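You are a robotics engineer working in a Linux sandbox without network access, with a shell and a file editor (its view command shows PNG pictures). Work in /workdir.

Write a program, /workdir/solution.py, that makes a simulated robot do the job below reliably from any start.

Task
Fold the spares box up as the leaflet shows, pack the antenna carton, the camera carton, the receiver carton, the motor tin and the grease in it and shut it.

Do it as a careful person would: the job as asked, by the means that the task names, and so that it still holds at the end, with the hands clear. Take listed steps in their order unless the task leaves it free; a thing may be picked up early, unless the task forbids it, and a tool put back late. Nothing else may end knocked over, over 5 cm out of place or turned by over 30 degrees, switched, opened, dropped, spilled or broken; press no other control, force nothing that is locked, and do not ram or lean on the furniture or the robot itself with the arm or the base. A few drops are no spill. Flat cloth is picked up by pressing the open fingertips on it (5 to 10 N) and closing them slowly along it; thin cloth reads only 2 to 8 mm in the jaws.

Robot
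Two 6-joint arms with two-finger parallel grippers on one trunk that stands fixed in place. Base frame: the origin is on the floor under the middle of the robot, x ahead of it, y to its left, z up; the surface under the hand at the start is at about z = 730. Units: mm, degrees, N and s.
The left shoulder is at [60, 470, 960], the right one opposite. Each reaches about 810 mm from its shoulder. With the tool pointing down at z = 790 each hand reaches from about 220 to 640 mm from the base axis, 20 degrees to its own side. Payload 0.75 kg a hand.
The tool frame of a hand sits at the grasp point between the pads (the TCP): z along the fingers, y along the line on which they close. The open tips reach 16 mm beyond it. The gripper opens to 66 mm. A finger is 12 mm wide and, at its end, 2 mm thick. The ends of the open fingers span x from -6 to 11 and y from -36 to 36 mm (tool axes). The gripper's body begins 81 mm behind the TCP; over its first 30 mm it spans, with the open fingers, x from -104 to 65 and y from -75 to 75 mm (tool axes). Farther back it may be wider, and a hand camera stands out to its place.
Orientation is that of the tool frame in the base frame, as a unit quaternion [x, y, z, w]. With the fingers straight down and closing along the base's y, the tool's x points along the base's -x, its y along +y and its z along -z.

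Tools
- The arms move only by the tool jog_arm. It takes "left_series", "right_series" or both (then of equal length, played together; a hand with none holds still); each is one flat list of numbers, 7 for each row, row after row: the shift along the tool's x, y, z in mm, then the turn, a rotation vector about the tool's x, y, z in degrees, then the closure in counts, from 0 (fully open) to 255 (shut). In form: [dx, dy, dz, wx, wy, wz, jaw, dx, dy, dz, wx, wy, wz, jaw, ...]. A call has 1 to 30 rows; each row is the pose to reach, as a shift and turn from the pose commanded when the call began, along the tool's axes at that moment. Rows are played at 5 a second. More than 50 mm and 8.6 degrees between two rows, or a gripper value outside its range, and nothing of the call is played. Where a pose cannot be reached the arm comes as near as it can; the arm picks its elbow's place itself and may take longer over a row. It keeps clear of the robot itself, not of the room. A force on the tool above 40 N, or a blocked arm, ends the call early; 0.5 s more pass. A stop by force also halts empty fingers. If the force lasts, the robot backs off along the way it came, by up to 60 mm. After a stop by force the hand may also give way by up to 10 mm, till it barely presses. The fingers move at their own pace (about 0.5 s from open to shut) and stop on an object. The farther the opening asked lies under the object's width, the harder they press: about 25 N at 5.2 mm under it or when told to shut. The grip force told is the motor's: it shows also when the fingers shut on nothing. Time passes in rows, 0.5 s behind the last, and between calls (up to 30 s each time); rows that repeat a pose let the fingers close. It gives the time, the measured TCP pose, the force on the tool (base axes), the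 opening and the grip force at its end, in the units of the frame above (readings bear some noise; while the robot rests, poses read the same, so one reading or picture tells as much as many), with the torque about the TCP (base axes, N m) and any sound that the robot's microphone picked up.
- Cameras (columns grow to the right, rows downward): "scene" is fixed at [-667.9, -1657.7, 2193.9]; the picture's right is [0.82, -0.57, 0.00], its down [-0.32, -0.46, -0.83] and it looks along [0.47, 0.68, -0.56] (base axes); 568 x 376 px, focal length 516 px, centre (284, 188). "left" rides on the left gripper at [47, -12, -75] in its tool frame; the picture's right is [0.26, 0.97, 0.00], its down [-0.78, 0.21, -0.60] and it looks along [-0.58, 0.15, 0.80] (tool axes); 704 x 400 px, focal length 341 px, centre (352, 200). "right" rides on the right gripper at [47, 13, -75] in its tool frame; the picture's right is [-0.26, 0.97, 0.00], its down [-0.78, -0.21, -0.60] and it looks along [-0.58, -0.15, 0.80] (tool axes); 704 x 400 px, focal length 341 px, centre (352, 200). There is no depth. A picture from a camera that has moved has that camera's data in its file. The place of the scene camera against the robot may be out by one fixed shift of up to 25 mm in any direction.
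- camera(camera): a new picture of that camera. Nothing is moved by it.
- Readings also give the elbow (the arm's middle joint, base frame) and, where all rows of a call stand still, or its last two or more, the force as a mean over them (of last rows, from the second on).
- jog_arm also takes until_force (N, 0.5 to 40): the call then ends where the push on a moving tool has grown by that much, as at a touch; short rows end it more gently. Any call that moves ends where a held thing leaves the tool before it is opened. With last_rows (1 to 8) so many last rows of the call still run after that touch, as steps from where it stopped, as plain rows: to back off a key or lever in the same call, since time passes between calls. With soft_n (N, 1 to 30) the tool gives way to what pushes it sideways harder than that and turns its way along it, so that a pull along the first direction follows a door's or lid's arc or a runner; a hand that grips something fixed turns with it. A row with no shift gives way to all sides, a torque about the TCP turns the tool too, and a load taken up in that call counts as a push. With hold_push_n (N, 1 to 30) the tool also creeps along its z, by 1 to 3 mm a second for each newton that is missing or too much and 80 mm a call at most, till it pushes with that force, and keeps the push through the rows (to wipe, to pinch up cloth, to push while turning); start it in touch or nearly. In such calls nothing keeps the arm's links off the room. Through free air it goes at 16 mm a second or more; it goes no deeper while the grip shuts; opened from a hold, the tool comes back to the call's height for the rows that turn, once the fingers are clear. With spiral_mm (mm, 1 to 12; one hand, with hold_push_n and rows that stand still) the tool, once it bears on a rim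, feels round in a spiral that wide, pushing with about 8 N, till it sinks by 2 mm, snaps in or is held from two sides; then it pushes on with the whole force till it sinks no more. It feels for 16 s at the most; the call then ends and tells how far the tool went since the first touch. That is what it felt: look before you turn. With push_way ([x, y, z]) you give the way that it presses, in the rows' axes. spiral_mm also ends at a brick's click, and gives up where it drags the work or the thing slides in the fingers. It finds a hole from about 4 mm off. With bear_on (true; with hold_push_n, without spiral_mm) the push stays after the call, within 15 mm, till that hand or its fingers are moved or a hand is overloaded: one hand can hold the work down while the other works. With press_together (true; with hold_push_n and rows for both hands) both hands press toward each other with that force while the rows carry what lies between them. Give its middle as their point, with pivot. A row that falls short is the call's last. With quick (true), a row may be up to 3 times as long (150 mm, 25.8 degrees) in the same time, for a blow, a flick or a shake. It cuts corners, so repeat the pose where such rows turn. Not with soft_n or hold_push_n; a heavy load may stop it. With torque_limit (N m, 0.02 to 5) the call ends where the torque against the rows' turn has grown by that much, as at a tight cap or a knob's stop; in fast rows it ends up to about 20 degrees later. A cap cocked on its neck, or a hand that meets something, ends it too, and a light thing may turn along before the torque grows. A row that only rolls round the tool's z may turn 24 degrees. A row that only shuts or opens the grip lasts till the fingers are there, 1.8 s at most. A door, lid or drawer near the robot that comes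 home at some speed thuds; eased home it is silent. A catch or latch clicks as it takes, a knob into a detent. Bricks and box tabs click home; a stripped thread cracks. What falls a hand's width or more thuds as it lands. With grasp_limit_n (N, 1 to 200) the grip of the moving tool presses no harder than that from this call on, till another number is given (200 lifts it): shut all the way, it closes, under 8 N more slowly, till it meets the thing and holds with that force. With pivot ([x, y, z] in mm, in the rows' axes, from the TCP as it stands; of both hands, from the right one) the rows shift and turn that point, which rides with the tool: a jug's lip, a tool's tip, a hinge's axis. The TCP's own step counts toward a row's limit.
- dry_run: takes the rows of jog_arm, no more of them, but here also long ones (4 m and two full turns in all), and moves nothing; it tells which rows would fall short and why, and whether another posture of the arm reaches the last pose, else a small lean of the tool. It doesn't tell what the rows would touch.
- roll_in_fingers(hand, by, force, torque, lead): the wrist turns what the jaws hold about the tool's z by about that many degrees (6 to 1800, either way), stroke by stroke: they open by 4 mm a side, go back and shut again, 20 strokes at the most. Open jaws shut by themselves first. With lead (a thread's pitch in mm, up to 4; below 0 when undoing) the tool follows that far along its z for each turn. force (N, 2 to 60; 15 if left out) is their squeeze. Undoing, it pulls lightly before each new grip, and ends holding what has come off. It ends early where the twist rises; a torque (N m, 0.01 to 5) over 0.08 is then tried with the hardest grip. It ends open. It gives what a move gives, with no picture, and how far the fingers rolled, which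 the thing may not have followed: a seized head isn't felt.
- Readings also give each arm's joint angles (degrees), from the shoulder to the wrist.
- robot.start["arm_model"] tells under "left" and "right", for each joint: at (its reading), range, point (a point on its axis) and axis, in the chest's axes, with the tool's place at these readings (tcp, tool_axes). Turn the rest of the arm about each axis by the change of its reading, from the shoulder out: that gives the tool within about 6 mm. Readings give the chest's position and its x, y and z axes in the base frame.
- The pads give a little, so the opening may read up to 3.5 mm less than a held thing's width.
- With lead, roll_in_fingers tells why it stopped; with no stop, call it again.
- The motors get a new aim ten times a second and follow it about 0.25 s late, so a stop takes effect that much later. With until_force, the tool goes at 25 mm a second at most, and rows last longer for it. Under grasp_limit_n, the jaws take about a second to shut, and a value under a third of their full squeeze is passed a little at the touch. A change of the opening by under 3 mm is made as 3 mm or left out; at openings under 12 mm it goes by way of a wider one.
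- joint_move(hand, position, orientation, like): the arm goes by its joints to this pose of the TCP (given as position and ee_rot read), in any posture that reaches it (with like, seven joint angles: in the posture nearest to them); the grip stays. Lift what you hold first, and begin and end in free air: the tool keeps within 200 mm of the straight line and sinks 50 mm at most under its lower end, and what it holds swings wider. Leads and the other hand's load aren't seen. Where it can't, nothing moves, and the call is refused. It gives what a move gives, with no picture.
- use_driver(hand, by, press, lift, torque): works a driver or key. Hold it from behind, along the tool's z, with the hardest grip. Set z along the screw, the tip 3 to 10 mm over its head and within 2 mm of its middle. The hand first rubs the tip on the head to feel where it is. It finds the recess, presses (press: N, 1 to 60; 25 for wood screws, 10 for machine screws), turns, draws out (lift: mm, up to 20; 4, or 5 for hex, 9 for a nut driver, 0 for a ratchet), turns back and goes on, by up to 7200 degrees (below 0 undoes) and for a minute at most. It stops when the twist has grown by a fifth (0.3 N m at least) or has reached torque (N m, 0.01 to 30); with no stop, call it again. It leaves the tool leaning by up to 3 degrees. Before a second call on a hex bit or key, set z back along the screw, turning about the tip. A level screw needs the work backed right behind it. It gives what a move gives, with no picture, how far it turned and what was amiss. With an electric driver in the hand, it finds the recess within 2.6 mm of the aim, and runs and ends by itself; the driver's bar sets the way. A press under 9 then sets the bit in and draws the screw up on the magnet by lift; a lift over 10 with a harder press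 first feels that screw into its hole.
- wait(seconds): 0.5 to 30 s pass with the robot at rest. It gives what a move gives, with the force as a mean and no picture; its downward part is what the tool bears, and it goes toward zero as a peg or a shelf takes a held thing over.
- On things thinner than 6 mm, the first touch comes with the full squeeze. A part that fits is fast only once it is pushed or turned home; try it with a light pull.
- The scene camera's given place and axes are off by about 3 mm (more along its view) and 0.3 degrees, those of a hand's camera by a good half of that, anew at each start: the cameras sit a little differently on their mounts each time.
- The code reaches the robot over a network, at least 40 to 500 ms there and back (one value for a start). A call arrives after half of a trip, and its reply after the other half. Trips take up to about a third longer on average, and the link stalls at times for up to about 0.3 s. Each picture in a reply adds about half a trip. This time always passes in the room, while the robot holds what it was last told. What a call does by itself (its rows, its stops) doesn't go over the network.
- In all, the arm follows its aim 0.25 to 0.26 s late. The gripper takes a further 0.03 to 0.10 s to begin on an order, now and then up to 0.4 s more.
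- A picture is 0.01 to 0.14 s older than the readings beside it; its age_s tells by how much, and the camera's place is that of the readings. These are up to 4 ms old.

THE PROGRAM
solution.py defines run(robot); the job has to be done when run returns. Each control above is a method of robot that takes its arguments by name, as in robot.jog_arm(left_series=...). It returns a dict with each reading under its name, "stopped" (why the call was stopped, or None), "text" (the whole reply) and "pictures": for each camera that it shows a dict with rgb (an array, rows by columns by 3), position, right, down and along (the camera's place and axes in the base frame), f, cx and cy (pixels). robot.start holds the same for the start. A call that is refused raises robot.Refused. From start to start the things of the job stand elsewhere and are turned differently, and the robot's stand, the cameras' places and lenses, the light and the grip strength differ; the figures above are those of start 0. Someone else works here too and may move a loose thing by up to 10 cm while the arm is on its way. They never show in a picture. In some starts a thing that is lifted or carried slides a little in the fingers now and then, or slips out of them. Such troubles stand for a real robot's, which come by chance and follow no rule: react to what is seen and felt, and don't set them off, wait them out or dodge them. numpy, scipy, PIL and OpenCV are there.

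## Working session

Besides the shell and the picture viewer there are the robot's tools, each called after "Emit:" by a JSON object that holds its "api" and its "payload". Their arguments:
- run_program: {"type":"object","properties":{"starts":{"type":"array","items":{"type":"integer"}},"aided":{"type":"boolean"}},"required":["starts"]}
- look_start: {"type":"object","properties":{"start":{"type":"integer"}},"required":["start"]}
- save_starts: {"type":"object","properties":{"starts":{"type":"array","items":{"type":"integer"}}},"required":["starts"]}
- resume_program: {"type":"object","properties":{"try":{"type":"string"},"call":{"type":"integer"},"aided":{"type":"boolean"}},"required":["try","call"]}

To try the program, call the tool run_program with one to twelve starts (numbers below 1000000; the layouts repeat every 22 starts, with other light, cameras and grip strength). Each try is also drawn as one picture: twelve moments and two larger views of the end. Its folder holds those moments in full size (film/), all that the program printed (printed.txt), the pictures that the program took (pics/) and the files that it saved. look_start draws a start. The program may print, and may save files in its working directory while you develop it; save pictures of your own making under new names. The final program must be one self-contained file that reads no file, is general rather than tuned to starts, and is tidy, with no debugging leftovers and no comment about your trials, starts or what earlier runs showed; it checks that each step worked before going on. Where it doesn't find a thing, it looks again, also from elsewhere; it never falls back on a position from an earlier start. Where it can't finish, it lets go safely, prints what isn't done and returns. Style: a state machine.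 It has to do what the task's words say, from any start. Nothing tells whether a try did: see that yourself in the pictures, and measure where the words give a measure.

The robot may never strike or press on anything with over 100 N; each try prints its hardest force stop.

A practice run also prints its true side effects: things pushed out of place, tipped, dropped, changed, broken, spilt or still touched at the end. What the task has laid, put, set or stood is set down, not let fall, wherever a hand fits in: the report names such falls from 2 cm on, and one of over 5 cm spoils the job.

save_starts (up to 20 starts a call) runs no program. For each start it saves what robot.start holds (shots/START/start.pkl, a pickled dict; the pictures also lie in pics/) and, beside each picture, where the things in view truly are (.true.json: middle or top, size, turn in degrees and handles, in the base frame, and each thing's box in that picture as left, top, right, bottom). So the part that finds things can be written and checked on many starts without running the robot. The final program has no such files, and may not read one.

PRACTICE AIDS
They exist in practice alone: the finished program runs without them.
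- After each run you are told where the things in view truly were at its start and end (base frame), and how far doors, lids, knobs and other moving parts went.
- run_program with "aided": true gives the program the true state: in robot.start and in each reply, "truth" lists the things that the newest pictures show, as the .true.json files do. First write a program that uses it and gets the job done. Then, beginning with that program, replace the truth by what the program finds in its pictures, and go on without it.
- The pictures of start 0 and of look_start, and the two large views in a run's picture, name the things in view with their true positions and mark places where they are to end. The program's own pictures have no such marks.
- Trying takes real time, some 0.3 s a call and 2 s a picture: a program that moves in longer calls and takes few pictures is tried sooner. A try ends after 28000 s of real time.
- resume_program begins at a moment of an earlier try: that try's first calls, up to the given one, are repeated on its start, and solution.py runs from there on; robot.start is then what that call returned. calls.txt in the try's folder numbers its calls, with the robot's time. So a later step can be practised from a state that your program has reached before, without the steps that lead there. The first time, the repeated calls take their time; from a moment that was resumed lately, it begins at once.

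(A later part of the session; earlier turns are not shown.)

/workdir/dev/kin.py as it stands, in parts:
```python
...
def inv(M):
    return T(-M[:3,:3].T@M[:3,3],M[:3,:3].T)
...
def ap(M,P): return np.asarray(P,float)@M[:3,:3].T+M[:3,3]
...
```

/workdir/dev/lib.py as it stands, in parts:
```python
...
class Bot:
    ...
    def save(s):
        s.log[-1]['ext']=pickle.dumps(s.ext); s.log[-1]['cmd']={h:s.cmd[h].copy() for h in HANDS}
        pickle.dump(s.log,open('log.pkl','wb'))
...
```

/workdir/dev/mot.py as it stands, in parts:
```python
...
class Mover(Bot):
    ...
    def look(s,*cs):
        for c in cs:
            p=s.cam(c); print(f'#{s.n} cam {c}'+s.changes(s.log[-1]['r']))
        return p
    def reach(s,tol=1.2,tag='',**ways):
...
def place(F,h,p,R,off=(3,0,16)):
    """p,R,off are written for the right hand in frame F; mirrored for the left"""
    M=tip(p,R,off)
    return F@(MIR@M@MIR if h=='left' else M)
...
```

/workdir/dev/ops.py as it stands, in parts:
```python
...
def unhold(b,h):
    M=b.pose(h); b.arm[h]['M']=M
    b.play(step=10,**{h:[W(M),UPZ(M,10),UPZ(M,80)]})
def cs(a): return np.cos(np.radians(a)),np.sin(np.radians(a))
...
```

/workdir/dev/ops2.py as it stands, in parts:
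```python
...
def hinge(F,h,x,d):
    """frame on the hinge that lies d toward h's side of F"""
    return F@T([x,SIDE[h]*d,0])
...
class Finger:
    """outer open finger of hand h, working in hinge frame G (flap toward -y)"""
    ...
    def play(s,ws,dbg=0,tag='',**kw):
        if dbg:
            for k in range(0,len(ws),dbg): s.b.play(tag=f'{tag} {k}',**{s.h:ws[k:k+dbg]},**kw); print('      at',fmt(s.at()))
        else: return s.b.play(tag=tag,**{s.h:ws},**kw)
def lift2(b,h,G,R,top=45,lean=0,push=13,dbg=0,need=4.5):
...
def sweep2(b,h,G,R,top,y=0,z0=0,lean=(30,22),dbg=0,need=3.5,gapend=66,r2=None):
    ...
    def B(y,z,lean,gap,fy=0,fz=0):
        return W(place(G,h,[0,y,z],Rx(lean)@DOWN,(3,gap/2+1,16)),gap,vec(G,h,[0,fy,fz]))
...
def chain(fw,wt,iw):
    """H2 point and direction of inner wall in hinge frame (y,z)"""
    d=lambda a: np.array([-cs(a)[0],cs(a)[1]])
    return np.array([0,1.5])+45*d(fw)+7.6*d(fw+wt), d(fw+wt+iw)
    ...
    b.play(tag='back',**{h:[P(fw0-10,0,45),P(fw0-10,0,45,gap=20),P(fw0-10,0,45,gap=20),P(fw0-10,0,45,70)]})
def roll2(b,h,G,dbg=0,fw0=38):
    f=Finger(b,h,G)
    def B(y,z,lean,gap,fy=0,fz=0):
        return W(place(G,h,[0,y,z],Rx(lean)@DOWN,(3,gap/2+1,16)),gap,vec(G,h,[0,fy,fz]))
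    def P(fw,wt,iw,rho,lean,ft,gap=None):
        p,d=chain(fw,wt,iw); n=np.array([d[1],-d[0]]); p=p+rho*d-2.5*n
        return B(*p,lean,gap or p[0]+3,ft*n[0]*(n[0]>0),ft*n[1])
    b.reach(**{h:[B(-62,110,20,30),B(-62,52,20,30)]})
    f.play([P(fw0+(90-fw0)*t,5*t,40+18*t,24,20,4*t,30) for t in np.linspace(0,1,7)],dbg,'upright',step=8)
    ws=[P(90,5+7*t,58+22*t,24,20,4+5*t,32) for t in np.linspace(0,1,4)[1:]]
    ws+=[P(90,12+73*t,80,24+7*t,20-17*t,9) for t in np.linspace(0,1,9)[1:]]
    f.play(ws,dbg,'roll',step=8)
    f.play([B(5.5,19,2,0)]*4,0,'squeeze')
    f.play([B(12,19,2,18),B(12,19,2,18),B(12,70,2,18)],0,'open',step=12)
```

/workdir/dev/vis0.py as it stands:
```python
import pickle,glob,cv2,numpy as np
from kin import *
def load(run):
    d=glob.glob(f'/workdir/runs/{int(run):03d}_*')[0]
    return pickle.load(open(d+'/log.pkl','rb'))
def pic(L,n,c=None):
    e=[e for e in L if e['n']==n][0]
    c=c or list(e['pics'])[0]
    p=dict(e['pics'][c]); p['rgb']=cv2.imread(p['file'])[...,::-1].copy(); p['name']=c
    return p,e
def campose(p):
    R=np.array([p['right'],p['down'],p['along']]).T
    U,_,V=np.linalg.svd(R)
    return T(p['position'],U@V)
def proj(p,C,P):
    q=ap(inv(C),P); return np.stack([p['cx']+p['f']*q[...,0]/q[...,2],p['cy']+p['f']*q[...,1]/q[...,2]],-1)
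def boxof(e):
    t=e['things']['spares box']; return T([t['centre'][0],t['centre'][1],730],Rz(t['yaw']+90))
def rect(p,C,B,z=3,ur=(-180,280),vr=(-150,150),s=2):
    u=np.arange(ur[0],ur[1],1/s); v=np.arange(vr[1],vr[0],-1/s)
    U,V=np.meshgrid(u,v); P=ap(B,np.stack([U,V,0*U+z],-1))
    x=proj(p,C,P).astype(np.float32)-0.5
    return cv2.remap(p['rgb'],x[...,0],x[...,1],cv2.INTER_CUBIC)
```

Emit:
{"api": "resume_program", "payload": {"try": "019_start6", "call": 228, "aided": true}}

```text
start 6: the program ran to its end; ended at 473 s after 24 calls; force stops 1, the hardest at 40 N; side effects: spares box is still touched; spares box inner is still touched; picture: runs/020_start6/film.png
truly, at the start (base frame, mm): spares box middle [322.0, 60.0, 731.0], turned -90.0 degrees; antenna carton middle [547.0, -234.0, 740.0], turned 53.0 degrees; spares box inside top [324.0, 60.0, 733.0], turned -90.0 degrees; camera carton middle [442.0, 286.0, 740.0], turned 54.0 degrees; receiver carton middle [334.0, 242.0, 739.0], turned 167.0 degrees; motor tin middle [316.0, -153.0, 741.0], turned -92.0 degrees; grease middle [427.0, -118.0, 740.0], turned 28.0 degrees; spares box right side middle [321.0, -49.0, 731.0], turned to 0.0 degrees (shut 90.0, open 0.0); spares box right back ear middle [405.0, -50.0, 731.0], turned to 0.0 degrees (shut 90.0, open 0.0); spares box right front ear middle [235.0, -49.0, 731.0], turned to -0.0 degrees (shut 90.0, open 0.0); spares box left side middle [323.0, 169.0, 731.0], turned to 0.0 degrees (shut 90.0, open 0.0); spares box left back ear middle [406.0, 168.0, 731.0], turned to 0.0 degrees (shut 90.0, open 0.0); spares box right lid wing middle [487.0, -40.0, 731.0], turned to 0.0 degrees (shut 90.0, open 0.0);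 spares box left front ear middle [236.0, 169.0, 731.0], turned to -0.0 degrees (shut 90.0, open 0.0); spares box back wall middle [406.0, 59.0, 731.0], turned to -0.0 degrees (shut 90.0, open 0.0); spares box left lid wing middle [489.0, 157.0, 731.0], turned to 0.0 degrees (shut 90.0, open 0.0)
truly, at the end (base frame, mm): spares box middle [341.0, -25.0, 731.0], turned 0.0 degrees; antenna carton middle [547.0, -234.0, 740.0], turned 53.0 degrees; spares box inside top [341.0, -23.0, 733.0], turned 0.0 degrees; camera carton middle [487.0, 301.0, 740.0], turned 53.0 degrees; receiver carton middle [495.0, 382.0, 739.0], turned 166.0 degrees; motor tin middle [440.0, -332.0, 741.0], turned -92.0 degrees; grease middle [509.0, -333.0, 740.0], turned 27.0 degrees; spares box inner wall middle [341.0, -83.0, 797.0], turned to 52.5 degrees (shut 90.0, open 0.0); spares box wall top middle [341.0, -99.0, 779.0], turned to 7.6 degrees (shut 90.0, open 0.0); spares box back wall middle [341.0, 59.0, 732.0], turned to 0.1 degrees (shut 90.0, open 0.0); spares box front wall middle [341.0, -92.0, 753.0], turned to 75.2 degrees (shut 90.0, open 0.0); spares box left back ear middle [270.0, 38.0, 761.0], turned to 78.7 degrees (shut 90.0, open 0.0); spares box right back ear middle [412.0, 37.0, 761.0], turned to 80.5 degrees (shut 90.0, open 0.0); spares box left side middle [247.0, -25.0, 753.0], turned to 70.0 degrees (shut 90.0, open 0.0); spares box right side middle [435.0, -25.0, 753.0], turned to 69.6 degrees (shut 90.0, open 0.0); spares box lid middle [341.0, 138.0, 732.0], turned to -0.1 degrees (shut 90.0, open 0.0)
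truly, parts that move: spares box right side turns from 90 (shut) to 0 (open) degrees: 0 at the start, 0 to 75.6 on the way, 69.6 at the end; spares box right back ear turns from 90 (shut) to 0 (open) degrees: 0 at the start, 0 to 80.8 on the way, 80.5 at the end; spares box right front ear turns from 90 (shut) to 0 (open) degrees: -0 at the start, -0 to 132.3 on the way, 83.6 at the end; spares box left side turns from 90 (shut) to 0 (open) degrees: 0 at the start, 0 to 86.3 on the way, 70 at the end; spares box left back ear turns from 90 (shut) to 0 (open) degrees: 0 at the start, 0 to 78.9 on the way, 78.7 at the end; spares box right lid wing turns from 90 (shut) to 0 (open) degrees: 0 at the start, 0 to 90.8 on the way, 90.7 at the end; spares box left front ear turns from 90 (shut) to 0 (open) degrees: -0 at the start, -0 to 130.2 on the way, 83.7 at the end; spares box back wall turns from 90 (shut) to 0 (open) degrees: -0 at the start, -1.1 to 0.2 on the way, 0.1 at the end
#232 pinch |R e=[2.2 0.4 -0.2] F=[-5 -2 4] g=2 box=[338 -29 731]@90 IW=-1 WT=-1 FW=43
#233 crease 0 |R e=[3.5 2.7 3.4] F=[-2 -2 2] g=2 IW=11 WT=10
      at [3.7 -45.8 48.7]
#234 crease 3 |R e=[3.8 3.2 4.5] F=[-3 -4 5] g=2 IW=29 WT=14 FW=36
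      at [3.9 -44.8 46.7]
#235 crease 6 |R e=[3.7 2.0 3.1] F=[-2 -5 4] g=2 IW=53 FW=28
      at [3.8 -44.8 40.9]
#236 crease 9 |R e=[3.7 1.8 2.8] F=[-2 -5 5] g=2 IW=76 WT=12 FW=22
      at [3.7 -43.4 35.1]
#237 back |R e=[-1.9 -0.2 -0.7] F=[4 5 -3] g=20 IW=37 WT=1 FW=31
#241 upright 0 |R e=[-0.8 0.8 -0.0] F=[0 -1 -5] g=30 FW=25
      at [-0.8 -66.4 53.3]
#242 upright 2 |R e=[-0.9 0.3 -1.4] F=[-5 -5 1] g=30 IW=39 FW=42
      at [-1.0 -43.4 59.7]
#243 upright 4 |R e=[-0.2 -1.7 -1.6] F=[-4 -7 4] g=30 IW=51 WT=5 FW=60
      at [-0.4 -21.3 58.6]
#244 upright 6 |R e=[0.7 -0.9 2.0] F=[-5 -10 14] g=30 IW=59 WT=8 FW=70 LFE=81
      at [0.5 -9.0 58.7]
#245 roll 0 |R e=[0.6 5.3 8.5] F=[-6 -8 23] g=32 IW=73 WT=10 FW=77 RFE=91 LFE=93
      at [0.6 -0.5 56.7]
#246 roll 2 |R e=[0.4 9.4 15.2] F=[-8 -6 28] g=31 FW=85 RFE=103 LFE=105
      at [0.5 7.2 56.3]
#247 roll 4 |R e=[0.4 15.3 21.8] F=[-7 -5 29] g=31 FW=92 RFE=113 LFE=116 RS=73 LS=72
      at [0.7 13.7 55.0]
#248 roll 6 |R e=[0.0 20.5 28.8] F=[-8 -3 32] g=31 IW=71 FW=96 RFE=120 LFE=122 RS=75 LS=75
      at [0.5 17.9 54.0]
#249 roll 8 |R e=[0.0 0.0 0.0] F=[2 4 5] g=28 !!stopped in row 2 (right hand): the force on the tool passed its limit at 40 N (the readings are from after the stop); the commanded pose is now the measured one STOPPED stopped in row 2 (right hand): the force on the tool passed its limit at 40 N (the readings are from after the stop); the commanded pose is now the measured one IW=69 WT=13 RFE=126 LFE=124
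      at [0.4 19.1 54.2]
#250 roll 10 |R e=[0.4 23.4 37.4] F=[-10 -8 34] g=20 FW=98 RFE=129 LFE=126 RS=74
      at [1.0 21.2 53.4]
#251 squeeze |R e=[3.3 20.7 34.2] F=[-8 -5 27] g=0 box=[341 -25 731]@90 IW=65 WT=16 RFE=132 LFE=130
#252 open |R e=[3.9 0.8 5.9] F=[2 1 -5] g=18 IW=53 WT=8 FW=75 RFE=84 LFE=84 LS=70 RS=70
```

```bash
cd /workdir; python3 - <<'EOF'
s=open('dev/ops2.py').read()
s=s.replace("return B(*p,lean,gap or p[0]+3,","return B(*p,lean,gap or (p[0]+4)/cs(lean)[0],")
s=s.replace("[B(-62,110,20,30),B(-62,52,20,30)]","[B(-72,110,15,52),B(-72,46,15,52)]")
s=s.replace("24,20,4*t,30)","24,15,4*t,52)").replace("24,20,4+5*t,32)","24,15,4+5*t,52-10*t)").replace("20-17*t,9)","15-13*t,9)").replace("dbg=0,fw0=38","dbg=0,fw0=26")
open('dev/ops2.py','w').write(s)
EOF
cat > solution.py <<'EOF'
import sys; sys.path.insert(0,'/workdir/dev')
from ops2 import *
def run(robot):
    b=Mover(robot,('020_start6',237))
    try:
        h='right'; G=hinge(b.box()@T(R=Rz(-90)),h,0,61.5)
        roll2(b,h,G,dbg=2)
    finally: b.save()
EOF
```

```text
(no output)
```

Emit:
{"api": "resume_program", "payload": {"try": "020_start6", "call": 237, "aided": true}}

```text
start 6: the program ran to its end; ended at 474 s after 15 calls; force stops 3, the hardest at 40 N; side effects: spares box is still touched; spares box inner is still touched; picture: runs/021_start6/film.png
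truly, at the start (base frame, mm): spares box middle [322.0, 60.0, 731.0], turned -90.0 degrees; antenna carton middle [547.0, -234.0, 740.0], turned 53.0 degrees; spares box inside top [324.0, 60.0, 733.0], turned -90.0 degrees; camera carton middle [442.0, 286.0, 740.0], turned 54.0 degrees; receiver carton middle [334.0, 242.0, 739.0], turned 167.0 degrees; motor tin middle [316.0, -153.0, 741.0], turned -92.0 degrees; grease middle [427.0, -118.0, 740.0], turned 28.0 degrees; spares box right side middle [321.0, -49.0, 731.0], turned to 0.0 degrees (shut 90.0, open 0.0); spares box right back ear middle [405.0, -50.0, 731.0], turned to 0.0 degrees (shut 90.0, open 0.0); spares box right front ear middle [235.0, -49.0, 731.0], turned to -0.0 degrees (shut 90.0, open 0.0); spares box left side middle [323.0, 169.0, 731.0], turned to 0.0 degrees (shut 90.0, open 0.0); spares box left back ear middle [406.0, 168.0, 731.0], turned to 0.0 degrees (shut 90.0, open 0.0); spares box right lid wing middle [487.0, -40.0, 731.0], turned to 0.0 degrees (shut 90.0, open 0.0); spares box left front ear middle [236.0, 169.0, 731.0], turned to -0.0 degrees (shut 90.0, open 0.0); spares box back wall middle [406.0, 59.0, 731.0], turned to -0.0 degrees (shut 90.0, open 0.0); spares box left lid wing middle [489.0, 157.0, 731.0], turned to 0.0 degrees (shut 90.0, open 0.0)
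truly, at the end (base frame, mm): spares box middle [342.0, -24.0, 731.0], turned 0.0 degrees; antenna carton middle [547.0, -234.0, 740.0], turned 53.0 degrees; spares box inside top [342.0, -22.0, 733.0], turned 0.0 degrees; camera carton middle [487.0, 301.0, 740.0], turned 53.0 degrees; receiver carton middle [495.0, 382.0, 739.0], turned 166.0 degrees; motor tin middle [440.0, -332.0, 741.0], turned -92.0 degrees; grease middle [509.0, -333.0, 740.0], turned 27.0 degrees; spares box inner wall middle [342.0, -81.0, 799.0], turned to 45.2 degrees (shut 90.0, open 0.0); spares box wall top middle [342.0, -95.0, 779.0], turned to 9.4 degrees (shut 90.0, open 0.0); spares box back wall middle [341.0, 61.0, 732.0], turned to 0.1 degrees (shut 90.0, open 0.0); spares box front wall middle [342.0, -90.0, 754.0], turned to 77.3 degrees (shut 90.0, open 0.0); spares box right back ear middle [412.0, 39.0, 761.0], turned to 80.5 degrees (shut 90.0, open 0.0); spares box left back ear middle [271.0, 39.0, 761.0], turned to 78.7 degrees (shut 90.0, open 0.0); spares box right front ear middle [410.0, -84.0, 762.0], turned to 84.5 degrees (shut 90.0, open 0.0); spares box right side middle [436.0, -23.0, 753.0], turned to 69.7 degrees (shut 90.0, open 0.0); spares box left side middle [248.0, -24.0, 753.0], turned to 70.2 degrees (shut 90.0, open 0.0)
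truly, parts that move: spares box right side turns from 90 (shut) to 0 (open) degrees: 0 at the start, 0 to 76.2 on the way, 69.7 at the end; spares box right back ear turns from 90 (shut) to 0 (open) degrees: 0 at the start, 0 to 80.7 on the way, 80.5 at the end; spares box right front ear turns from 90 (shut) to 0 (open) degrees: -0 at the start, -0 to 126.6 on the way, 84.5 at the end; spares box left side turns from 90 (shut) to 0 (open) degrees: 0 at the start, 0 to 76.5 on the way, 70.2 at the end; spares box left back ear turns from 90 (shut) to 0 (open) degrees: 0 at the start, 0 to 78.8 on the way, 78.7 at the end; spares box right lid wing turns from 90 (shut) to 0 (open) degrees: 0 at the start, 0 to 0 on the way, 0 at the end; spares box left front ear turns from 90 (shut) to 0 (open) degrees: -0 at the start, -0 to -0 on the way, -0 at the end; spares box back wall turns from 90 (shut) to 0 (open) degrees: -0 at the start, -0 to 0.3 on the way, 0.1 at the end
#241 upright 0 |R e=[0.1 1.6 0.7] F=[-1 -0 -5] g=52 IW=42 FW=42
      at [0.0 -98.1 43.2]
#242 upright 2 |R e=[-0.5 1.2 0.1] F=[-4 -6 3] g=52 WT=2 FW=61
      at [-0.6 -71.8 56.1]
#243 upright 4 |R e=[-0.2 1.0 -1.2] F=[-4 -6 4] g=52 IW=51 WT=5 FW=81 RFE=86 LS=67
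      at [-0.3 -42.9 56.2]
#244 upright 6 |R e=[-0.3 0.4 -1.8] F=[-3 -6 4] g=52 IW=55 FW=91 RFE=99 LS=68
      at [-0.4 -29.8 51.8]
#245 roll 0 |R e=[-0.2 3.1 -0.6] F=[-4 -4 12] g=45 WT=7 IW=63 FW=96 RFE=109 RS=73 LS=72
      at [-0.1 -16.8 47.0]
#246 roll 2 |R e=[0.4 1.8 4.3] F=[-6 -9 20] g=33 WT=11 IW=67 RFE=113 RS=75 LS=74
      at [0.4 -3.4 47.7]
#247 roll 4 |R e=[0.8 2.2 13.2] F=[-12 -18 31] g=32 WT=16 IW=64 RFE=115
      at [0.9 -1.5 48.6]
#248 roll 6 |R e=[0.0 0.0 0.0] F=[1 0 6] g=32 !!stopped in row 2 (right hand): the force on the tool passed its limit at 40 N (the readings are from after the stop); the commanded pose is now the measured one STOPPED stopped in row 2 (right hand): the force on the tool passed its limit at 40 N (the readings are from after the stop); the commanded pose is now the measured one WT=18 IW=62 RS=76 LS=76
      at [1.4 -1.6 49.3]
#249 roll 8 |R e=[0.0 0.0 0.0] F=[3 2 6] g=27 !!stopped in row 5 (right hand): the force on the tool passed its limit at 40 N (the readings are from after the stop); the commanded pose is now the measured one STOPPED stopped in row 5 (right hand): the force on the tool passed its limit at 40 N (the readings are from after the stop); the commanded pose is now the measured one box=[341 -26 731]@90 RFE=121
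      at [4.7 6.5 50.6]
#250 roll 10 |R e=[0.0 0.0 0.0] F=[2 0 6] g=23 !!stopped in row 5 (right hand): the force on the tool passed its limit at 40 N (the readings are from after the stop); the commanded pose is now the measured one STOPPED stopped in row 5 (right hand): the force on the tool passed its limit at 40 N (the readings are from after the stop); the commanded pose is now the measured one WT=19
      at [6.1 10.3 52.2]
#251 squeeze |R e=[6.6 17.8 34.7] F=[-4 -4 32] g=0 box=[342 -24 731]@90 WT=18 IW=59 FW=98 RFE=127 RS=73 LS=74
#252 open |R e=[5.1 2.2 6.1] F=[3 3 -4] g=18 IW=45 WT=9 FW=77 RFE=84 RS=70 LS=70
```

```bash
cd /workdir
cat >> dev/ops2.py <<'EOF'
def brace(b,h,B,u=28,N=14,lean=25,vin=40,vout=87.5):
    """B box frame; straddle the left side (v>0)"""
    R=Ry(lean)@Rx(4)@DOWN
    def P(z,gap,F=(0,0,0)): return W(B@tip([u,vin,z],R,(3,-gap/2,16)),gap,F)
    b.reach(turn=8,**{h:[P(90,66),P(14,66)]})
    b.play(step=4,tag='brace',**{h:[P(3,66),P(3,66,[0,0,-N])]})
    b.play(step=3,tag='upright',hold=2,**{h:[P(3,g,[0,0,-N]) for g in np.linspace(66,vout-vin,4)]})
EOF
cat > solution.py <<'EOF'
import sys; sys.path.insert(0,'/workdir/dev')
from ops2 import *
def run(robot):
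    b=Mover(robot,('020_start6',237))
    try:
        unhold(b,'left'); brace(b,'left',b.box())
        h='right'; G=hinge(b.box()@T(R=Rz(-90)),h,0,61.5)
        roll2(b,h,G,dbg=2)
    finally: b.save()
EOF
```

```text
(no output)
```

Emit:
{"api": "resume_program", "payload": {"try": "020_start6", "call": 237, "aided": true}}

```text
start 6: the program ran to its end; ended at 486 s after 21 calls; force stops 1, the hardest at 40 N; side effects: spares box is still touched; spares box inner is still touched; spares box left side is still touched; picture: runs/022_start6/film.png
truly, at the start (base frame, mm): spares box middle [322.0, 60.0, 731.0], turned -90.0 degrees; antenna carton middle [547.0, -234.0, 740.0], turned 53.0 degrees; spares box inside top [324.0, 60.0, 733.0], turned -90.0 degrees; camera carton middle [442.0, 286.0, 740.0], turned 54.0 degrees; receiver carton middle [334.0, 242.0, 739.0], turned 167.0 degrees; motor tin middle [316.0, -153.0, 741.0], turned -92.0 degrees; grease middle [427.0, -118.0, 740.0], turned 28.0 degrees; spares box right side middle [321.0, -49.0, 731.0], turned to 0.0 degrees (shut 90.0, open 0.0); spares box right back ear middle [405.0, -50.0, 731.0], turned to 0.0 degrees (shut 90.0, open 0.0); spares box right front ear middle [235.0, -49.0, 731.0], turned to -0.0 degrees (shut 90.0, open 0.0); spares box left side middle [323.0, 169.0, 731.0], turned to 0.0 degrees (shut 90.0, open 0.0); spares box left back ear middle [406.0, 168.0, 731.0], turned to 0.0 degrees (shut 90.0, open 0.0); spares box right lid wing middle [487.0, -40.0, 731.0], turned to 0.0 degrees (shut 90.0, open 0.0); spares box left front ear middle [236.0, 169.0, 731.0], turned to -0.0 degrees (shut 90.0, open 0.0); spares box back wall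 middle [406.0, 59.0, 731.0], turned to -0.0 degrees (shut 90.0, open 0.0); spares box left lid wing middle [489.0, 157.0, 731.0], turned to 0.0 degrees (shut 90.0, open 0.0)
truly, at the end (base frame, mm): spares box middle [341.0, -26.0, 731.0], turned 0.0 degrees; antenna carton middle [547.0, -234.0, 740.0], turned 53.0 degrees; spares box inside top [341.0, -25.0, 733.0], turned 0.0 degrees; camera carton middle [487.0, 301.0, 740.0], turned 53.0 degrees; receiver carton middle [495.0, 382.0, 739.0], turned 166.0 degrees; motor tin middle [440.0, -332.0, 741.0], turned -92.0 degrees; grease middle [509.0, -333.0, 740.0], turned 27.0 degrees; spares box inner wall middle [341.0, -84.0, 797.0], turned to 48.9 degrees (shut 90.0, open 0.0); spares box left back ear middle [276.0, 36.0, 757.0], turned to 78.8 degrees (shut 90.0, open 0.0); spares box left side middle [251.0, -27.0, 754.0], turned to 83.0 degrees (shut 90.0, open 0.0); spares box wall top middle [341.0, -100.0, 779.0], turned to 11.7 degrees (shut 90.0, open 0.0); spares box front wall middle [341.0, -94.0, 753.0], turned to 74.9 degrees (shut 90.0, open 0.0); spares box right front ear middle [408.0, -87.0, 762.0], turned to 83.7 degrees (shut 90.0, open 0.0); spares box back wall middle [340.0, 58.0, 732.0], turned to 0.1 degrees (shut 90.0, open 0.0); spares box right side middle [435.0, -26.0, 753.0], turned to 70.6 degrees (shut 90.0, open 0.0); spares box left lid wing middle [258.0, 139.0, 748.0], turned to 92.3 degrees (shut 90.0, open 0.0)
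truly, parts that move: spares box right side turns from 90 (shut) to 0 (open) degrees: 0 at the start, 0 to 81.7 on the way, 70.6 at the end; spares box right back ear turns from 90 (shut) to 0 (open) degrees: 0 at the start, 0 to 80.7 on the way, 80.7 at the end; spares box right front ear turns from 90 (shut) to 0 (open) degrees: -0 at the start, -0 to 113.7 on the way, 83.7 at the end; spares box left side turns from 90 (shut) to 0 (open) degrees: 0 at the start, 0 to 84.4 on the way, 83 at the end; spares box left back ear turns from 90 (shut) to 0 (open) degrees: 0 at the start, 0 to 78.8 on the way, 78.8 at the end; spares box right lid wing turns from 90 (shut) to 0 (open) degrees: 0 at the start, 0 to 0 on the way, 0 at the end; spares box left front ear turns from 90 (shut) to 0 (open) degrees: -0 at the start, -0 to 147.2 on the way, 86.9 at the end; spares box back wall turns from 90 (shut) to 0 (open) degrees: -0 at the start, -0 to 0.2 on the way, 0.1 at the end
#242 brace |L e=[0.0 -1.3 1.1] F=[-2 5 22] g=65 box=[339 -30 731]@90
#243 upright |L e=[-1.6 -0.9 1.2] F=[-5 5 19] g=47 box=[337 -29 731]@90 LS=84
#247 upright 0 |R e=[0.9 1.3 0.3] F=[0 0 -6] g=52 IW=42 FW=42 LFE=80
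      at [0.8 -98.4 42.7]
#248 upright 2 |R e=[-0.1 2.4 0.8] F=[-3 -5 2] g=52 WT=2 FW=63 LFE=85
      at [-0.2 -70.7 56.8]
#249 upright 4 |R e=[-0.1 1.1 -1.0] F=[-4 -7 3] g=52 IW=49 WT=4 FW=82 RFE=86 LFE=88
      at [-0.4 -42.8 56.3]
#250 upright 6 |R e=[0.3 -0.3 -1.9] F=[-4 -7 4] g=52 box=[337 -30 731]@90 WT=6 IW=55 FW=91 RFE=98 LFE=90
      at [0.2 -30.6 51.7]
#251 roll 0 |R e=[0.5 0.8 -1.0] F=[-3 -6 13] g=45 WT=10 IW=66 FW=92 RFE=105 LFE=111 RS=73
      at [0.4 -19.1 46.8]
#252 roll 2 |R e=[1.0 0.9 3.4] F=[-7 -7 19] g=33 WT=12 IW=70 FW=95 LFE=147 RFE=111 RS=76
      at [1.0 -4.2 46.7]
#253 roll 4 |R e=[1.0 1.5 10.8] F=[-11 -16 28] g=32 box=[338 -29 731]@90 WT=20 IW=67 RFE=114 RS=78
      at [1.0 -2.3 46.1]
#254 roll 6 |R e=[0.0 0.0 0.0] F=[3 4 2] g=33 !!stopped in row 2 (right hand): the force on the tool passed its limit at 40 N (the readings are from after the stop); the commanded pose is now the measured one STOPPED stopped in row 2 (right hand): the force on the tool passed its limit at 40 N (the readings are from after the stop); the commanded pose is now the measured one WT=24 IW=65 FW=93 RFE=111 LFE=126 RS=80
      at [2.3 -1.6 46.8]
#255 roll 8 |R e=[4.7 10.0 27.2] F=[-12 -18 32] g=29 box=[339 -28 731]@90 IW=70 LS=83 RS=81
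      at [5.4 4.3 46.7]
#256 roll 10 |R e=[5.2 12.5 30.4] F=[-11 -16 32] g=28 box=[340 -27 731]@90 WT=22 IW=74 LFE=123
      at [5.9 5.1 46.6]
#257 squeeze |R e=[5.3 13.2 29.1] F=[1 4 16] g=28 WT=15 IW=82 RFE=109 LFE=122
#258 open |R e=[3.7 -0.1 5.0] F=[1 1 -5] g=18 box=[341 -26 731]@90 IW=49 WT=12 FW=75 RFE=84 LFE=87 RS=71
```

```bash
cd /workdir; python3 - <<'EOF'
import sys; sys.path.insert(0,'dev')
from vis0 import *
np.set_printoptions(precision=1,suppress=True)
L=load(22)
for e in L:
    if e['n'] in (250,251,252,253,255):
        B=boxof(e); I=inv(B); print(e['n'])
        for t in e['r']['truth']:
            if any(k in t['name'] for k in ('front','inner','wall top','side')) and 'inside' not in t['name']:
                print('   ',t['name'][11:],t['now'],ap(I,t['centre']),'piv',ap(I,t['pivot']),[ap(I,x) for x in t.get('handles',[])])
EOF
```

```text
250
    wall top 5.8 [-60.   0.  50.] piv [-61.   0.  47.] []
    inner wall 54.6 [-40.   0.  64.] piv [-60.   0.  53.] [array([-28.,   0.,  71.])]
    left side 84.4 [ 1. 88. 24.] piv [ 1. 86.  1.] []
    front wall 90.6 [-61.   0.  24.] piv [-61.   0.   2.] []
    right front ear 98.5 [-54. -68.  32.] piv [-58. -95.  23.] [array([-50., -46.,  36.])]
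    left front ear 90.3 [-57.  60.  27.] piv [-57.  89.  25.] [array([-57.,  37.,  20.])]
    right side 69.8 [  0. -95.  23.] piv [  0. -87.   1.] []
251
    wall top 10.0 [-59.   0.  50.] piv [-59.   0.  46.] []
    inner wall 66.1 [-36.   0.  58.] piv [-58.   0.  53.] [array([-22.,   0.,  60.])]
    left side 84.0 [ 1. 88. 24.] piv [ 1. 86.  1.] []
    front wall 92.2 [-60.   0.  24.] piv [-61.   0.   1.] []
    right front ear 105.3 [-51. -67.  31.] piv [-58. -93.  24.] [array([-45., -45.,  33.])]
    left front ear 111.3 [-47.  62.  27.] piv [-57.  89.  25.] [array([-39.,  41.,  20.])]
    right side 73.2 [  0. -94.  23.] piv [  0. -87.   1.] []
252
    wall top 12.0 [-56.   0.  50.] piv [-57.   0.  46.] []
    inner wall 69.6 [-33.   0.  54.] piv [-55.   0.  53.] [array([-19.,   0.,  55.])]
    left side 83.3 [ 1. 89. 24.] piv [ 1. 86.  1.] []
    front wall 94.8 [-59.   0.  24.] piv [-61.   0.   1.] []
    left front ear 147.2 [-33.  74.  26.] piv [-57.  89.  25.] [array([-15.,  60.,  18.])]
    right front ear 110.9 [-48. -66.  30.] piv [-58. -92.  24.] [array([-40., -45.,  31.])]
    right side 75.9 [  0. -92.  23.] piv [  0. -87.   1.] []
253
    wall top 20.0 [-57.   1.  50.] piv [-58.   1.  46.] []
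    inner wall 66.6 [-33.   1.  52.] piv [-55.   1.  52.] [array([-19.,   1.,  51.])]
    left side 83.0 [-0. 90. 24.] piv [-0. 87.  1.] []
    front wall 95.0 [-60.   1.  24.] piv [-62.   1.   1.] []
    left front ear 146.5 [-34.  74.  26.] piv [-58.  90.  25.] [array([-16.,  61.,  18.])]
    right front ear 113.7 [-48. -65.  29.] piv [-59. -90.  24.] [array([-39., -44.,  29.])]
    right side 78.3 [ -1. -91.  24.] piv [ -1. -86.   1.] []
255
    wall top 24.0 [-57.  -1.  50.] piv [-59.  -1.  46.] []
    inner wall 69.9 [-34.  -1.  50.] piv [-56.  -1.  52.] [array([-20.,  -1.,  48.])]
    left side 82.7 [-0. 89. 24.] piv [-0. 86.  1.] []
    front wall 93.4 [-60.  -1.  24.] piv [-61.  -1.   1.] []
    right front ear 111.2 [-48. -64.  28.] piv [-58. -91.  24.] [array([-40., -43.,  27.])]
    left front ear 125.6 [-42.  66.  27.] piv [-58.  89.  25.] [array([-29.,  47.,  20.])]
    right side 81.1 [  0. -90.  24.] piv [  0. -87.   1.] []
```

View /workdir/runs/022_start6/film.png

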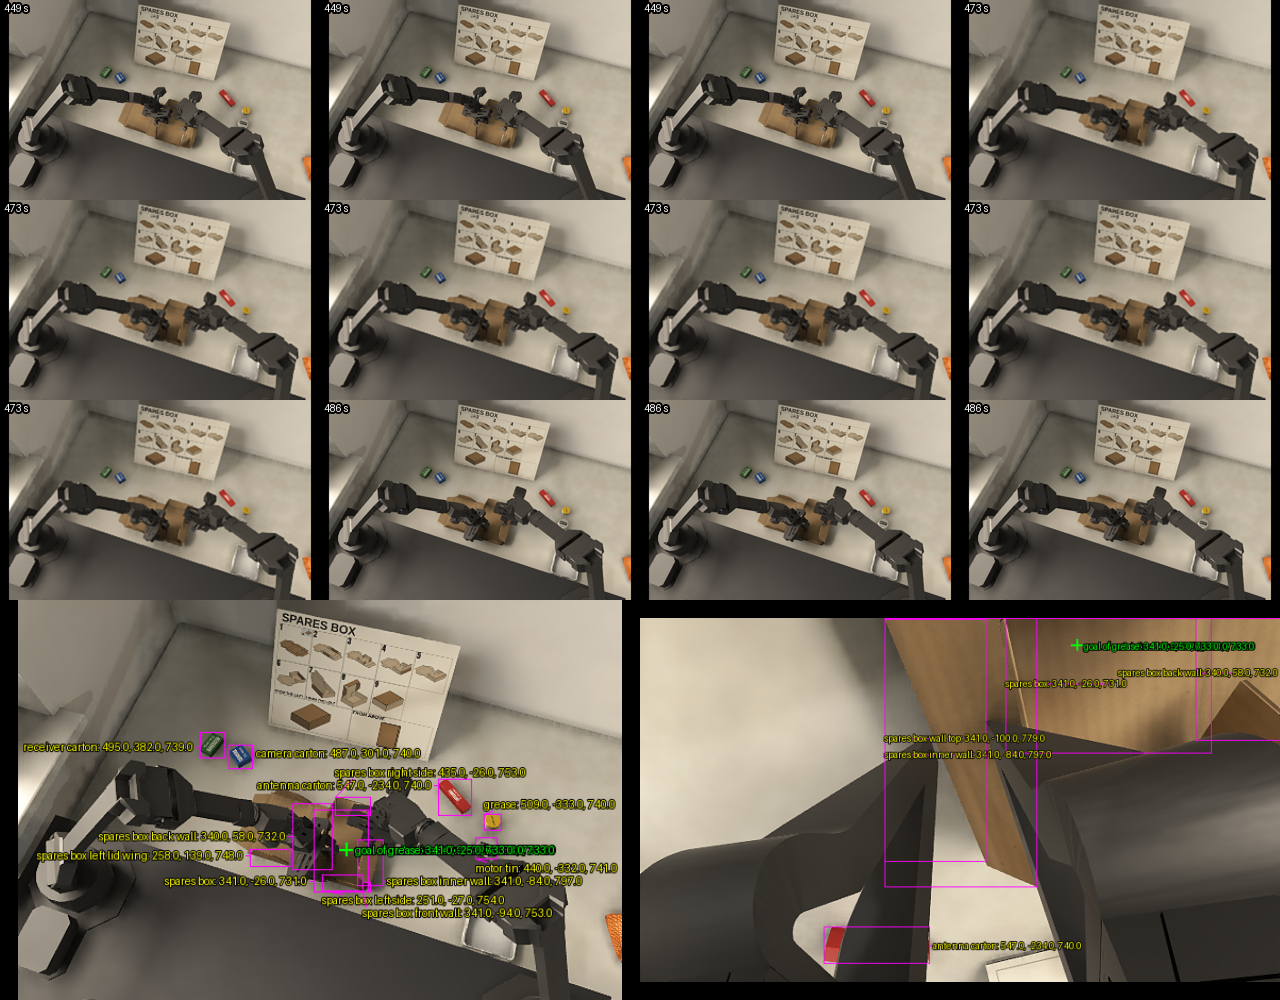

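```bash
cd /workdir; cat >> dev/ops2.py <<'EOF'
def roll3(b,h,G,dbg=0,fw0=26,fw=74):
    f=Finger(b,h,G)
    def B(y,z,lean,gap,fy=0,fz=0):
        return W(place(G,h,[0,y,z],Rx(lean)@DOWN,(3,gap/2+1,16)),gap,vec(G,h,[0,fy,fz]))
    def P(fw,wt,iw,rho,lean,fy,fz,gap):
        p,d=chain(fw,wt,iw); n=np.array([d[1],-d[0]]); p=p+rho*d-2.5*n
        return B(*p,lean,gap,fy,fz)
    b.reach(**{h:[B(-72,110,15,54),B(-72,46,15,54)]})
    f.play([P(fw0+(fw-fw0)*t,5*t,40+14*t,28,15,3*t,0,54) for t in np.linspace(0,1,6)],dbg and 6,'upright',step=8)
    K=np.array([[fw,5,54,28,15,3,0,54],[fw,12,80,28,15,1,-7,54],[fw+2,40,82,28,12,0,-9,50],[fw+8,65,82,29,8,-2,-7,38],[fw+14,85,82,30,3,0,-2,14]],float)
    ws=[P(*(K[i]+(K[i+1]-K[i])*t)) for i in range(4) for t in (1/3,2/3,1)]
    f.play(ws,dbg,'roll',step=8)
    f.play([B(5.5,17,2,0)]*4,0,'squeeze')
    f.play([B(12,17,2,18),B(12,17,2,18),B(12,70,2,18)],0,'open',step=12)
EOF
cat > solution.py <<'EOF'
import sys; sys.path.insert(0,'/workdir/dev')
from ops2 import *
def run(robot):
    b=Mover(robot,('020_start6',237))
    try:
        h='right'; G=hinge(b.box()@T(R=Rz(-90)),h,0,61.5)
        roll3(b,h,G,dbg=1)
    finally: b.save()
EOF
```

```text
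(no output)
```

Emit:
{"api": "resume_program", "payload": {"try": "020_start6", "call": 237, "aided": true}}

```text
start 6: the program ran to its end; ended at 475 s after 17 calls; force stops 2, the hardest at 40 N; side effects: spares box is still touched; spares box inner is still touched; picture: runs/023_start6/film.png
truly, at the start (base frame, mm): spares box middle [322.0, 60.0, 731.0], turned -90.0 degrees; antenna carton middle [547.0, -234.0, 740.0], turned 53.0 degrees; spares box inside top [324.0, 60.0, 733.0], turned -90.0 degrees; camera carton middle [442.0, 286.0, 740.0], turned 54.0 degrees; receiver carton middle [334.0, 242.0, 739.0], turned 167.0 degrees; motor tin middle [316.0, -153.0, 741.0], turned -92.0 degrees; grease middle [427.0, -118.0, 740.0], turned 28.0 degrees; spares box right side middle [321.0, -49.0, 731.0], turned to 0.0 degrees (shut 90.0, open 0.0); spares box right back ear middle [405.0, -50.0, 731.0], turned to 0.0 degrees (shut 90.0, open 0.0); spares box right front ear middle [235.0, -49.0, 731.0], turned to -0.0 degrees (shut 90.0, open 0.0); spares box left side middle [323.0, 169.0, 731.0], turned to 0.0 degrees (shut 90.0, open 0.0); spares box left back ear middle [406.0, 168.0, 731.0], turned to 0.0 degrees (shut 90.0, open 0.0); spares box right lid wing middle [487.0, -40.0, 731.0], turned to 0.0 degrees (shut 90.0, open 0.0); spares box left front ear middle [236.0, 169.0, 731.0], turned to -0.0 degrees (shut 90.0, open 0.0); spares box back wall middle [406.0, 59.0, 731.0], turned to -0.0 degrees (shut 90.0, open 0.0); spares box left lid wing middle [489.0, 157.0, 731.0], turned to 0.0 degrees (shut 90.0, open 0.0)
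truly, at the end (base frame, mm): spares box middle [344.0, -20.0, 731.0], turned 1.0 degrees; antenna carton middle [547.0, -234.0, 740.0], turned 53.0 degrees; spares box inside top [344.0, -19.0, 733.0], turned 1.0 degrees; camera carton middle [487.0, 301.0, 740.0], turned 53.0 degrees; receiver carton middle [495.0, 382.0, 739.0], turned 166.0 degrees; motor tin middle [440.0, -332.0, 741.0], turned -92.0 degrees; grease middle [509.0, -333.0, 740.0], turned 27.0 degrees; spares box inner wall middle [344.0, -81.0, 799.0], turned to 48.3 degrees (shut 90.0, open 0.0); spares box wall top middle [345.0, -95.0, 778.0], turned to 7.6 degrees (shut 90.0, open 0.0); spares box back wall middle [342.0, 64.0, 732.0], turned to 0.1 degrees (shut 90.0, open 0.0); spares box front wall middle [344.0, -88.0, 753.0], turned to 74.1 degrees (shut 90.0, open 0.0); spares box right back ear middle [413.0, 43.0, 761.0], turned to 80.5 degrees (shut 90.0, open 0.0); spares box left back ear middle [272.0, 42.0, 761.0], turned to 78.7 degrees (shut 90.0, open 0.0); spares box right front ear middle [412.0, -81.0, 762.0], turned to 83.3 degrees (shut 90.0, open 0.0); spares box left side middle [249.0, -22.0, 753.0], turned to 70.5 degrees (shut 90.0, open 0.0); spares box right side middle [438.0, -19.0, 753.0], turned to 70.5 degrees (shut 90.0, open 0.0)
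truly, parts that move: spares box right side turns from 90 (shut) to 0 (open) degrees: 0 at the start, 0 to 79.8 on the way, 70.5 at the end; spares box right back ear turns from 90 (shut) to 0 (open) degrees: 0 at the start, 0 to 80.7 on the way, 80.5 at the end; spares box right front ear turns from 90 (shut) to 0 (open) degrees: -0 at the start, -0 to 119.1 on the way, 83.3 at the end; spares box left side turns from 90 (shut) to 0 (open) degrees: 0 at the start, 0 to 77.3 on the way, 70.5 at the end; spares box left back ear turns from 90 (shut) to 0 (open) degrees: 0 at the start, 0 to 78.8 on the way, 78.7 at the end; spares box right lid wing turns from 90 (shut) to 0 (open) degrees: 0 at the start, 0 to 0 on the way, 0 at the end; spares box left front ear turns from 90 (shut) to 0 (open) degrees: -0 at the start, -0 to 121 on the way, 83.4 at the end; spares box back wall turns from 90 (shut) to 0 (open) degrees: -0 at the start, -0 to 0.3 on the way, 0.1 at the end
#240 upright 0 |R e=[0.2 3.0 2.1] F=[-4 -6 1] g=54 IW=44 WT=3 FW=79 RFE=85 LFE=85
      at [0.1 -46.6 62.2]
#241 roll 0 |R e=[0.2 3.4 0.6] F=[-4 -4 5] g=54 IW=58 WT=6 FW=77
      at [0.2 -41.9 57.1]
#242 roll 1 |R e=[0.1 3.3 0.5] F=[-4 -5 6] g=54 WT=8 IW=65 LFE=87
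      at [-0.0 -38.6 52.5]
#243 roll 2 |R e=[0.4 6.1 3.3] F=[-3 -2 13] g=54 IW=66 FW=82 RFE=92 LFE=94
      at [0.3 -33.3 50.2]
#244 roll 3 |R e=[0.4 8.4 5.3] F=[-1 0 14] g=52 IW=69 FW=86 RFE=99 LFE=102
      at [0.4 -26.5 48.6]
#245 roll 4 |R e=[0.3 10.7 7.7] F=[-3 0 16] g=53 IW=70 FW=91 RFE=107 LFE=109 RS=72
      at [0.4 -21.6 46.5]
#246 roll 5 |R e=[0.2 11.7 10.6] F=[-2 2 20] g=52 IW=71 FW=94 RFE=111 LFE=114 RS=73
      at [0.4 -18.3 44.8]
#247 roll 6 |R e=[0.5 13.0 13.6] F=[-5 -2 21] g=48 FW=96 RFE=115 LFE=118 RS=75
      at [0.7 -12.1 44.3]
#248 roll 7 |R e=[0.8 12.8 17.0] F=[-7 -4 25] g=43 WT=11 IW=75 RFE=116 LFE=120 RS=77
      at [1.1 -7.6 44.3]
#249 roll 8 |R e=[0.9 13.6 20.6] F=[-10 -6 31] g=38 WT=14 RS=79
      at [1.4 -3.4 44.3]
#250 roll 9 |R e=[1.2 14.1 23.9] F=[-12 -11 34] g=31 WT=16 FW=95 RFE=118 LFE=121
      at [1.6 3.6 45.7]
#251 roll 10 |R e=[0.0 0.0 0.0] F=[-1 -2 5] g=31 !!stopped in row 1 (right hand): the force on the tool passed its limit at 40 N (the readings are from after the stop); the commanded pose is now the measured one STOPPED stopped in row 1 (right hand): the force on the tool passed its limit at 40 N (the readings are from after the stop); the commanded pose is now the measured one WT=18 IW=73 RS=80
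      at [1.3 3.2 46.1]
#252 roll 11 |R e=[0.0 0.0 0.0] F=[2 2 4] g=20 !!stopped in row 4 (right hand): the force on the tool passed its limit at 40 N (the readings are from after the stop); the commanded pose is now the measured one STOPPED stopped in row 4 (right hand): the force on the tool passed its limit at 40 N (the readings are from after the stop); the commanded pose is now the measured one box=[343 -21 731]@91 WT=15 FW=93 RFE=119 LFE=118 LS=77
      at [8.7 11.2 51.3]
#253 squeeze |R e=[9.1 19.2 37.7] F=[-6 -5 32] g=0 box=[344 -20 731]@91 IW=66 WT=14 FW=96 RFE=114 LFE=116 LS=75
#254 open |R e=[6.5 1.9 6.2] F=[4 4 -4] g=18 IW=48 WT=8 FW=74 RFE=83 LFE=83 LS=70
```

```bash
cd /workdir
cat > solution.py <<'EOF'
import sys; sys.path.insert(0,'/workdir/dev')
from ops2 import *
def run(robot):
    b=Mover(robot,('010_start6',55))
    try:
        h='right'; G=hinge(b.box(),h,0,86)
        y,z0=lift2(b,h,G,45.5,lean=10,push=14)
        sweep2(b,h,G,45.5,174,y,z0,gapend=14,dbg=2,need=4)
        b.look('right')
    finally: b.save()
EOF
```

```text
(no output)
```

Emit:
{"api": "resume_program", "payload": {"try": "010_start6", "call": 55, "aided": true}}

```text
start 6: the program ran to its end; ended at 132 s after 24 calls; force stops 0; side effects: spares box is still touched; picture: runs/024_start6/film.png
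truly, at the start (base frame, mm): spares box middle [322.0, 60.0, 731.0], turned -90.0 degrees; antenna carton middle [547.0, -234.0, 740.0], turned 53.0 degrees; spares box inside top [324.0, 60.0, 733.0], turned -90.0 degrees; camera carton middle [442.0, 286.0, 740.0], turned 54.0 degrees; receiver carton middle [334.0, 242.0, 739.0], turned 167.0 degrees; motor tin middle [316.0, -153.0, 741.0], turned -92.0 degrees; grease middle [427.0, -118.0, 740.0], turned 28.0 degrees; spares box right side middle [321.0, -49.0, 731.0], turned to 0.0 degrees (shut 90.0, open 0.0); spares box right back ear middle [405.0, -50.0, 731.0], turned to 0.0 degrees (shut 90.0, open 0.0); spares box right front ear middle [235.0, -49.0, 731.0], turned to -0.0 degrees (shut 90.0, open 0.0); spares box left side middle [323.0, 169.0, 731.0], turned to 0.0 degrees (shut 90.0, open 0.0); spares box left back ear middle [406.0, 168.0, 731.0], turned to 0.0 degrees (shut 90.0, open 0.0); spares box right lid wing middle [487.0, -40.0, 731.0], turned to 0.0 degrees (shut 90.0, open 0.0); spares box left front ear middle [236.0, 169.0, 731.0], turned to -0.0 degrees (shut 90.0, open 0.0); spares box back wall middle [406.0, 59.0, 731.0], turned to -0.0 degrees (shut 90.0, open 0.0); spares box left lid wing middle [489.0, 157.0, 731.0], turned to 0.0 degrees (shut 90.0, open 0.0)
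truly, at the end (base frame, mm): spares box middle [335.0, 3.0, 731.0], turned -88.0 degrees; antenna carton middle [547.0, -234.0, 740.0], turned 53.0 degrees; spares box inside top [337.0, 3.0, 733.0], turned -88.0 degrees; camera carton middle [487.0, 301.0, 740.0], turned 53.0 degrees; receiver carton middle [495.0, 382.0, 739.0], turned 166.0 degrees; motor tin middle [440.0, -332.0, 741.0], turned -92.0 degrees; grease middle [509.0, -333.0, 740.0], turned 27.0 degrees; spares box left side middle [332.0, 112.0, 732.0], turned to 0.2 degrees (shut 90.0, open 0.0); spares box right side middle [337.0, -85.0, 754.0], turned to 86.9 degrees (shut 90.0, open 0.0); spares box back wall middle [419.0, 6.0, 732.0], turned to 0.1 degrees (shut 90.0, open 0.0); spares box front wall middle [251.0, 1.0, 732.0], turned to 0.0 degrees (shut 90.0, open 0.0); spares box left back ear middle [415.0, 114.0, 732.0], turned to 0.1 degrees (shut 90.0, open 0.0); spares box left front ear middle [245.0, 110.0, 732.0], turned to 0.0 degrees (shut 90.0, open 0.0); spares box right back ear middle [416.0, -98.0, 753.0], turned to -39.2 degrees (shut 90.0, open 0.0); spares box right front ear middle [257.0, -105.0, 753.0], turned to -39.1 degrees (shut 90.0, open 0.0); spares box wall top middle [225.0, 0.0, 732.0], turned to -0.0 degrees (shut 90.0, open 0.0)
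truly, parts that move: spares box right side turns from 90 (shut) to 0 (open) degrees: 0 at the start, 0 to 161.4 on the way, 86.9 at the end; spares box right back ear turns from 90 (shut) to 0 (open) degrees: 0 at the start, -78.8 to 0.2 on the way, -39.2 at the end; spares box right front ear turns from 90 (shut) to 0 (open) degrees: -0 at the start, -78.9 to -0 on the way, -39.1 at the end; spares box left side turns from 90 (shut) to 0 (open) degrees: 0 at the start, 0 to 0.2 on the way, 0.2 at the end; spares box left back ear turns from 90 (shut) to 0 (open) degrees: 0 at the start, 0 to 0.1 on the way, 0.1 at the end; spares box right lid wing turns from 90 (shut) to 0 (open) degrees: 0 at the start, 0 to 0 on the way, 0 at the end; spares box left front ear turns from 90 (shut) to 0 (open) degrees: -0 at the start, -0 to -0 on the way, 0 at the end; spares box back wall turns from 90 (shut) to 0 (open) degrees: -0 at the start, -0 to 0.2 on the way, 0.1 at the end
   table z -0.1 edge at [-1.0 1.8 0.4]
#61 lift |R e=[-0.3 2.7 3.4] F=[5 -4 2] g=66 box=[335 3 731]@2 RS=51
   r=45.9 a=50
#62 let go |R e=[1.2 -0.5 0.6] F=[7 6 -4] g=66 RS=22
#66 sweep 174 0 |R e=[0.3 -0.3 -0.6] F=[-1 0 -6] g=66
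      at [0.1 -39.2 6.6]
#67 sweep 174 2 |R e=[0.9 -2.2 -2.0] F=[-0 -2 -4] g=66 RS=31
      at [0.5 -34.8 14.6]
#68 sweep 174 4 |R e=[1.7 -3.4 -2.0] F=[-1 -4 -6] g=66 RS=43
      at [1.3 -28.8 21.9]
#69 sweep 174 6 |R e=[1.8 -1.9 0.0] F=[-5 -9 2] g=66 RS=59
      at [1.6 -19.0 28.9]
#70 sweep 174 8 |R e=[2.5 -2.7 0.6] F=[-5 -10 3] g=66 RS=72
      at [2.1 -11.1 32.3]
#71 sweep 174 10 |R e=[2.5 -2.4 0.9] F=[-4 -8 2] g=66 RS=87
      at [2.2 -2.1 34.3]
#72 sweep 174 12 |R e=[2.1 1.1 1.0] F=[-4 -6 5] g=60 RS=108
      at [2.0 10.1 33.3]
#73 sweep 174 14 |R e=[0.8 3.5 2.2] F=[-2 -6 5] g=44 RS=126
      at [1.1 21.0 31.2]
#74 sweep 174 16 |R e=[-0.3 3.4 3.8] F=[1 -2 9] g=26 RS=138 RBE=-5 RFE=-5
      at [-0.1 28.2 27.5]
#75 sweep 174 18 |R e=[-0.2 1.2 5.3] F=[-10 -14 19] g=14 RS=146 RBE=-24 RFE=-24
      at [-0.3 31.0 22.0]
#76 sweep 174 20 |R e=[-0.1 2.0 5.6] F=[-9 -14 21] g=14 RS=161 RBE=-77 RFE=-77
      at [-0.1 35.2 14.1]
#77 sweep 174 22 |R e=[-0.0 1.9 7.5] F=[-10 -15 26] g=14 RBE=-79 RFE=-79
      at [-0.0 35.3 13.7]
#78 back |R e=[0.3 -0.9 -1.4] F=[1 0 -6] g=66 RS=87 RBE=-39 RFE=-39
#79 cam right
```

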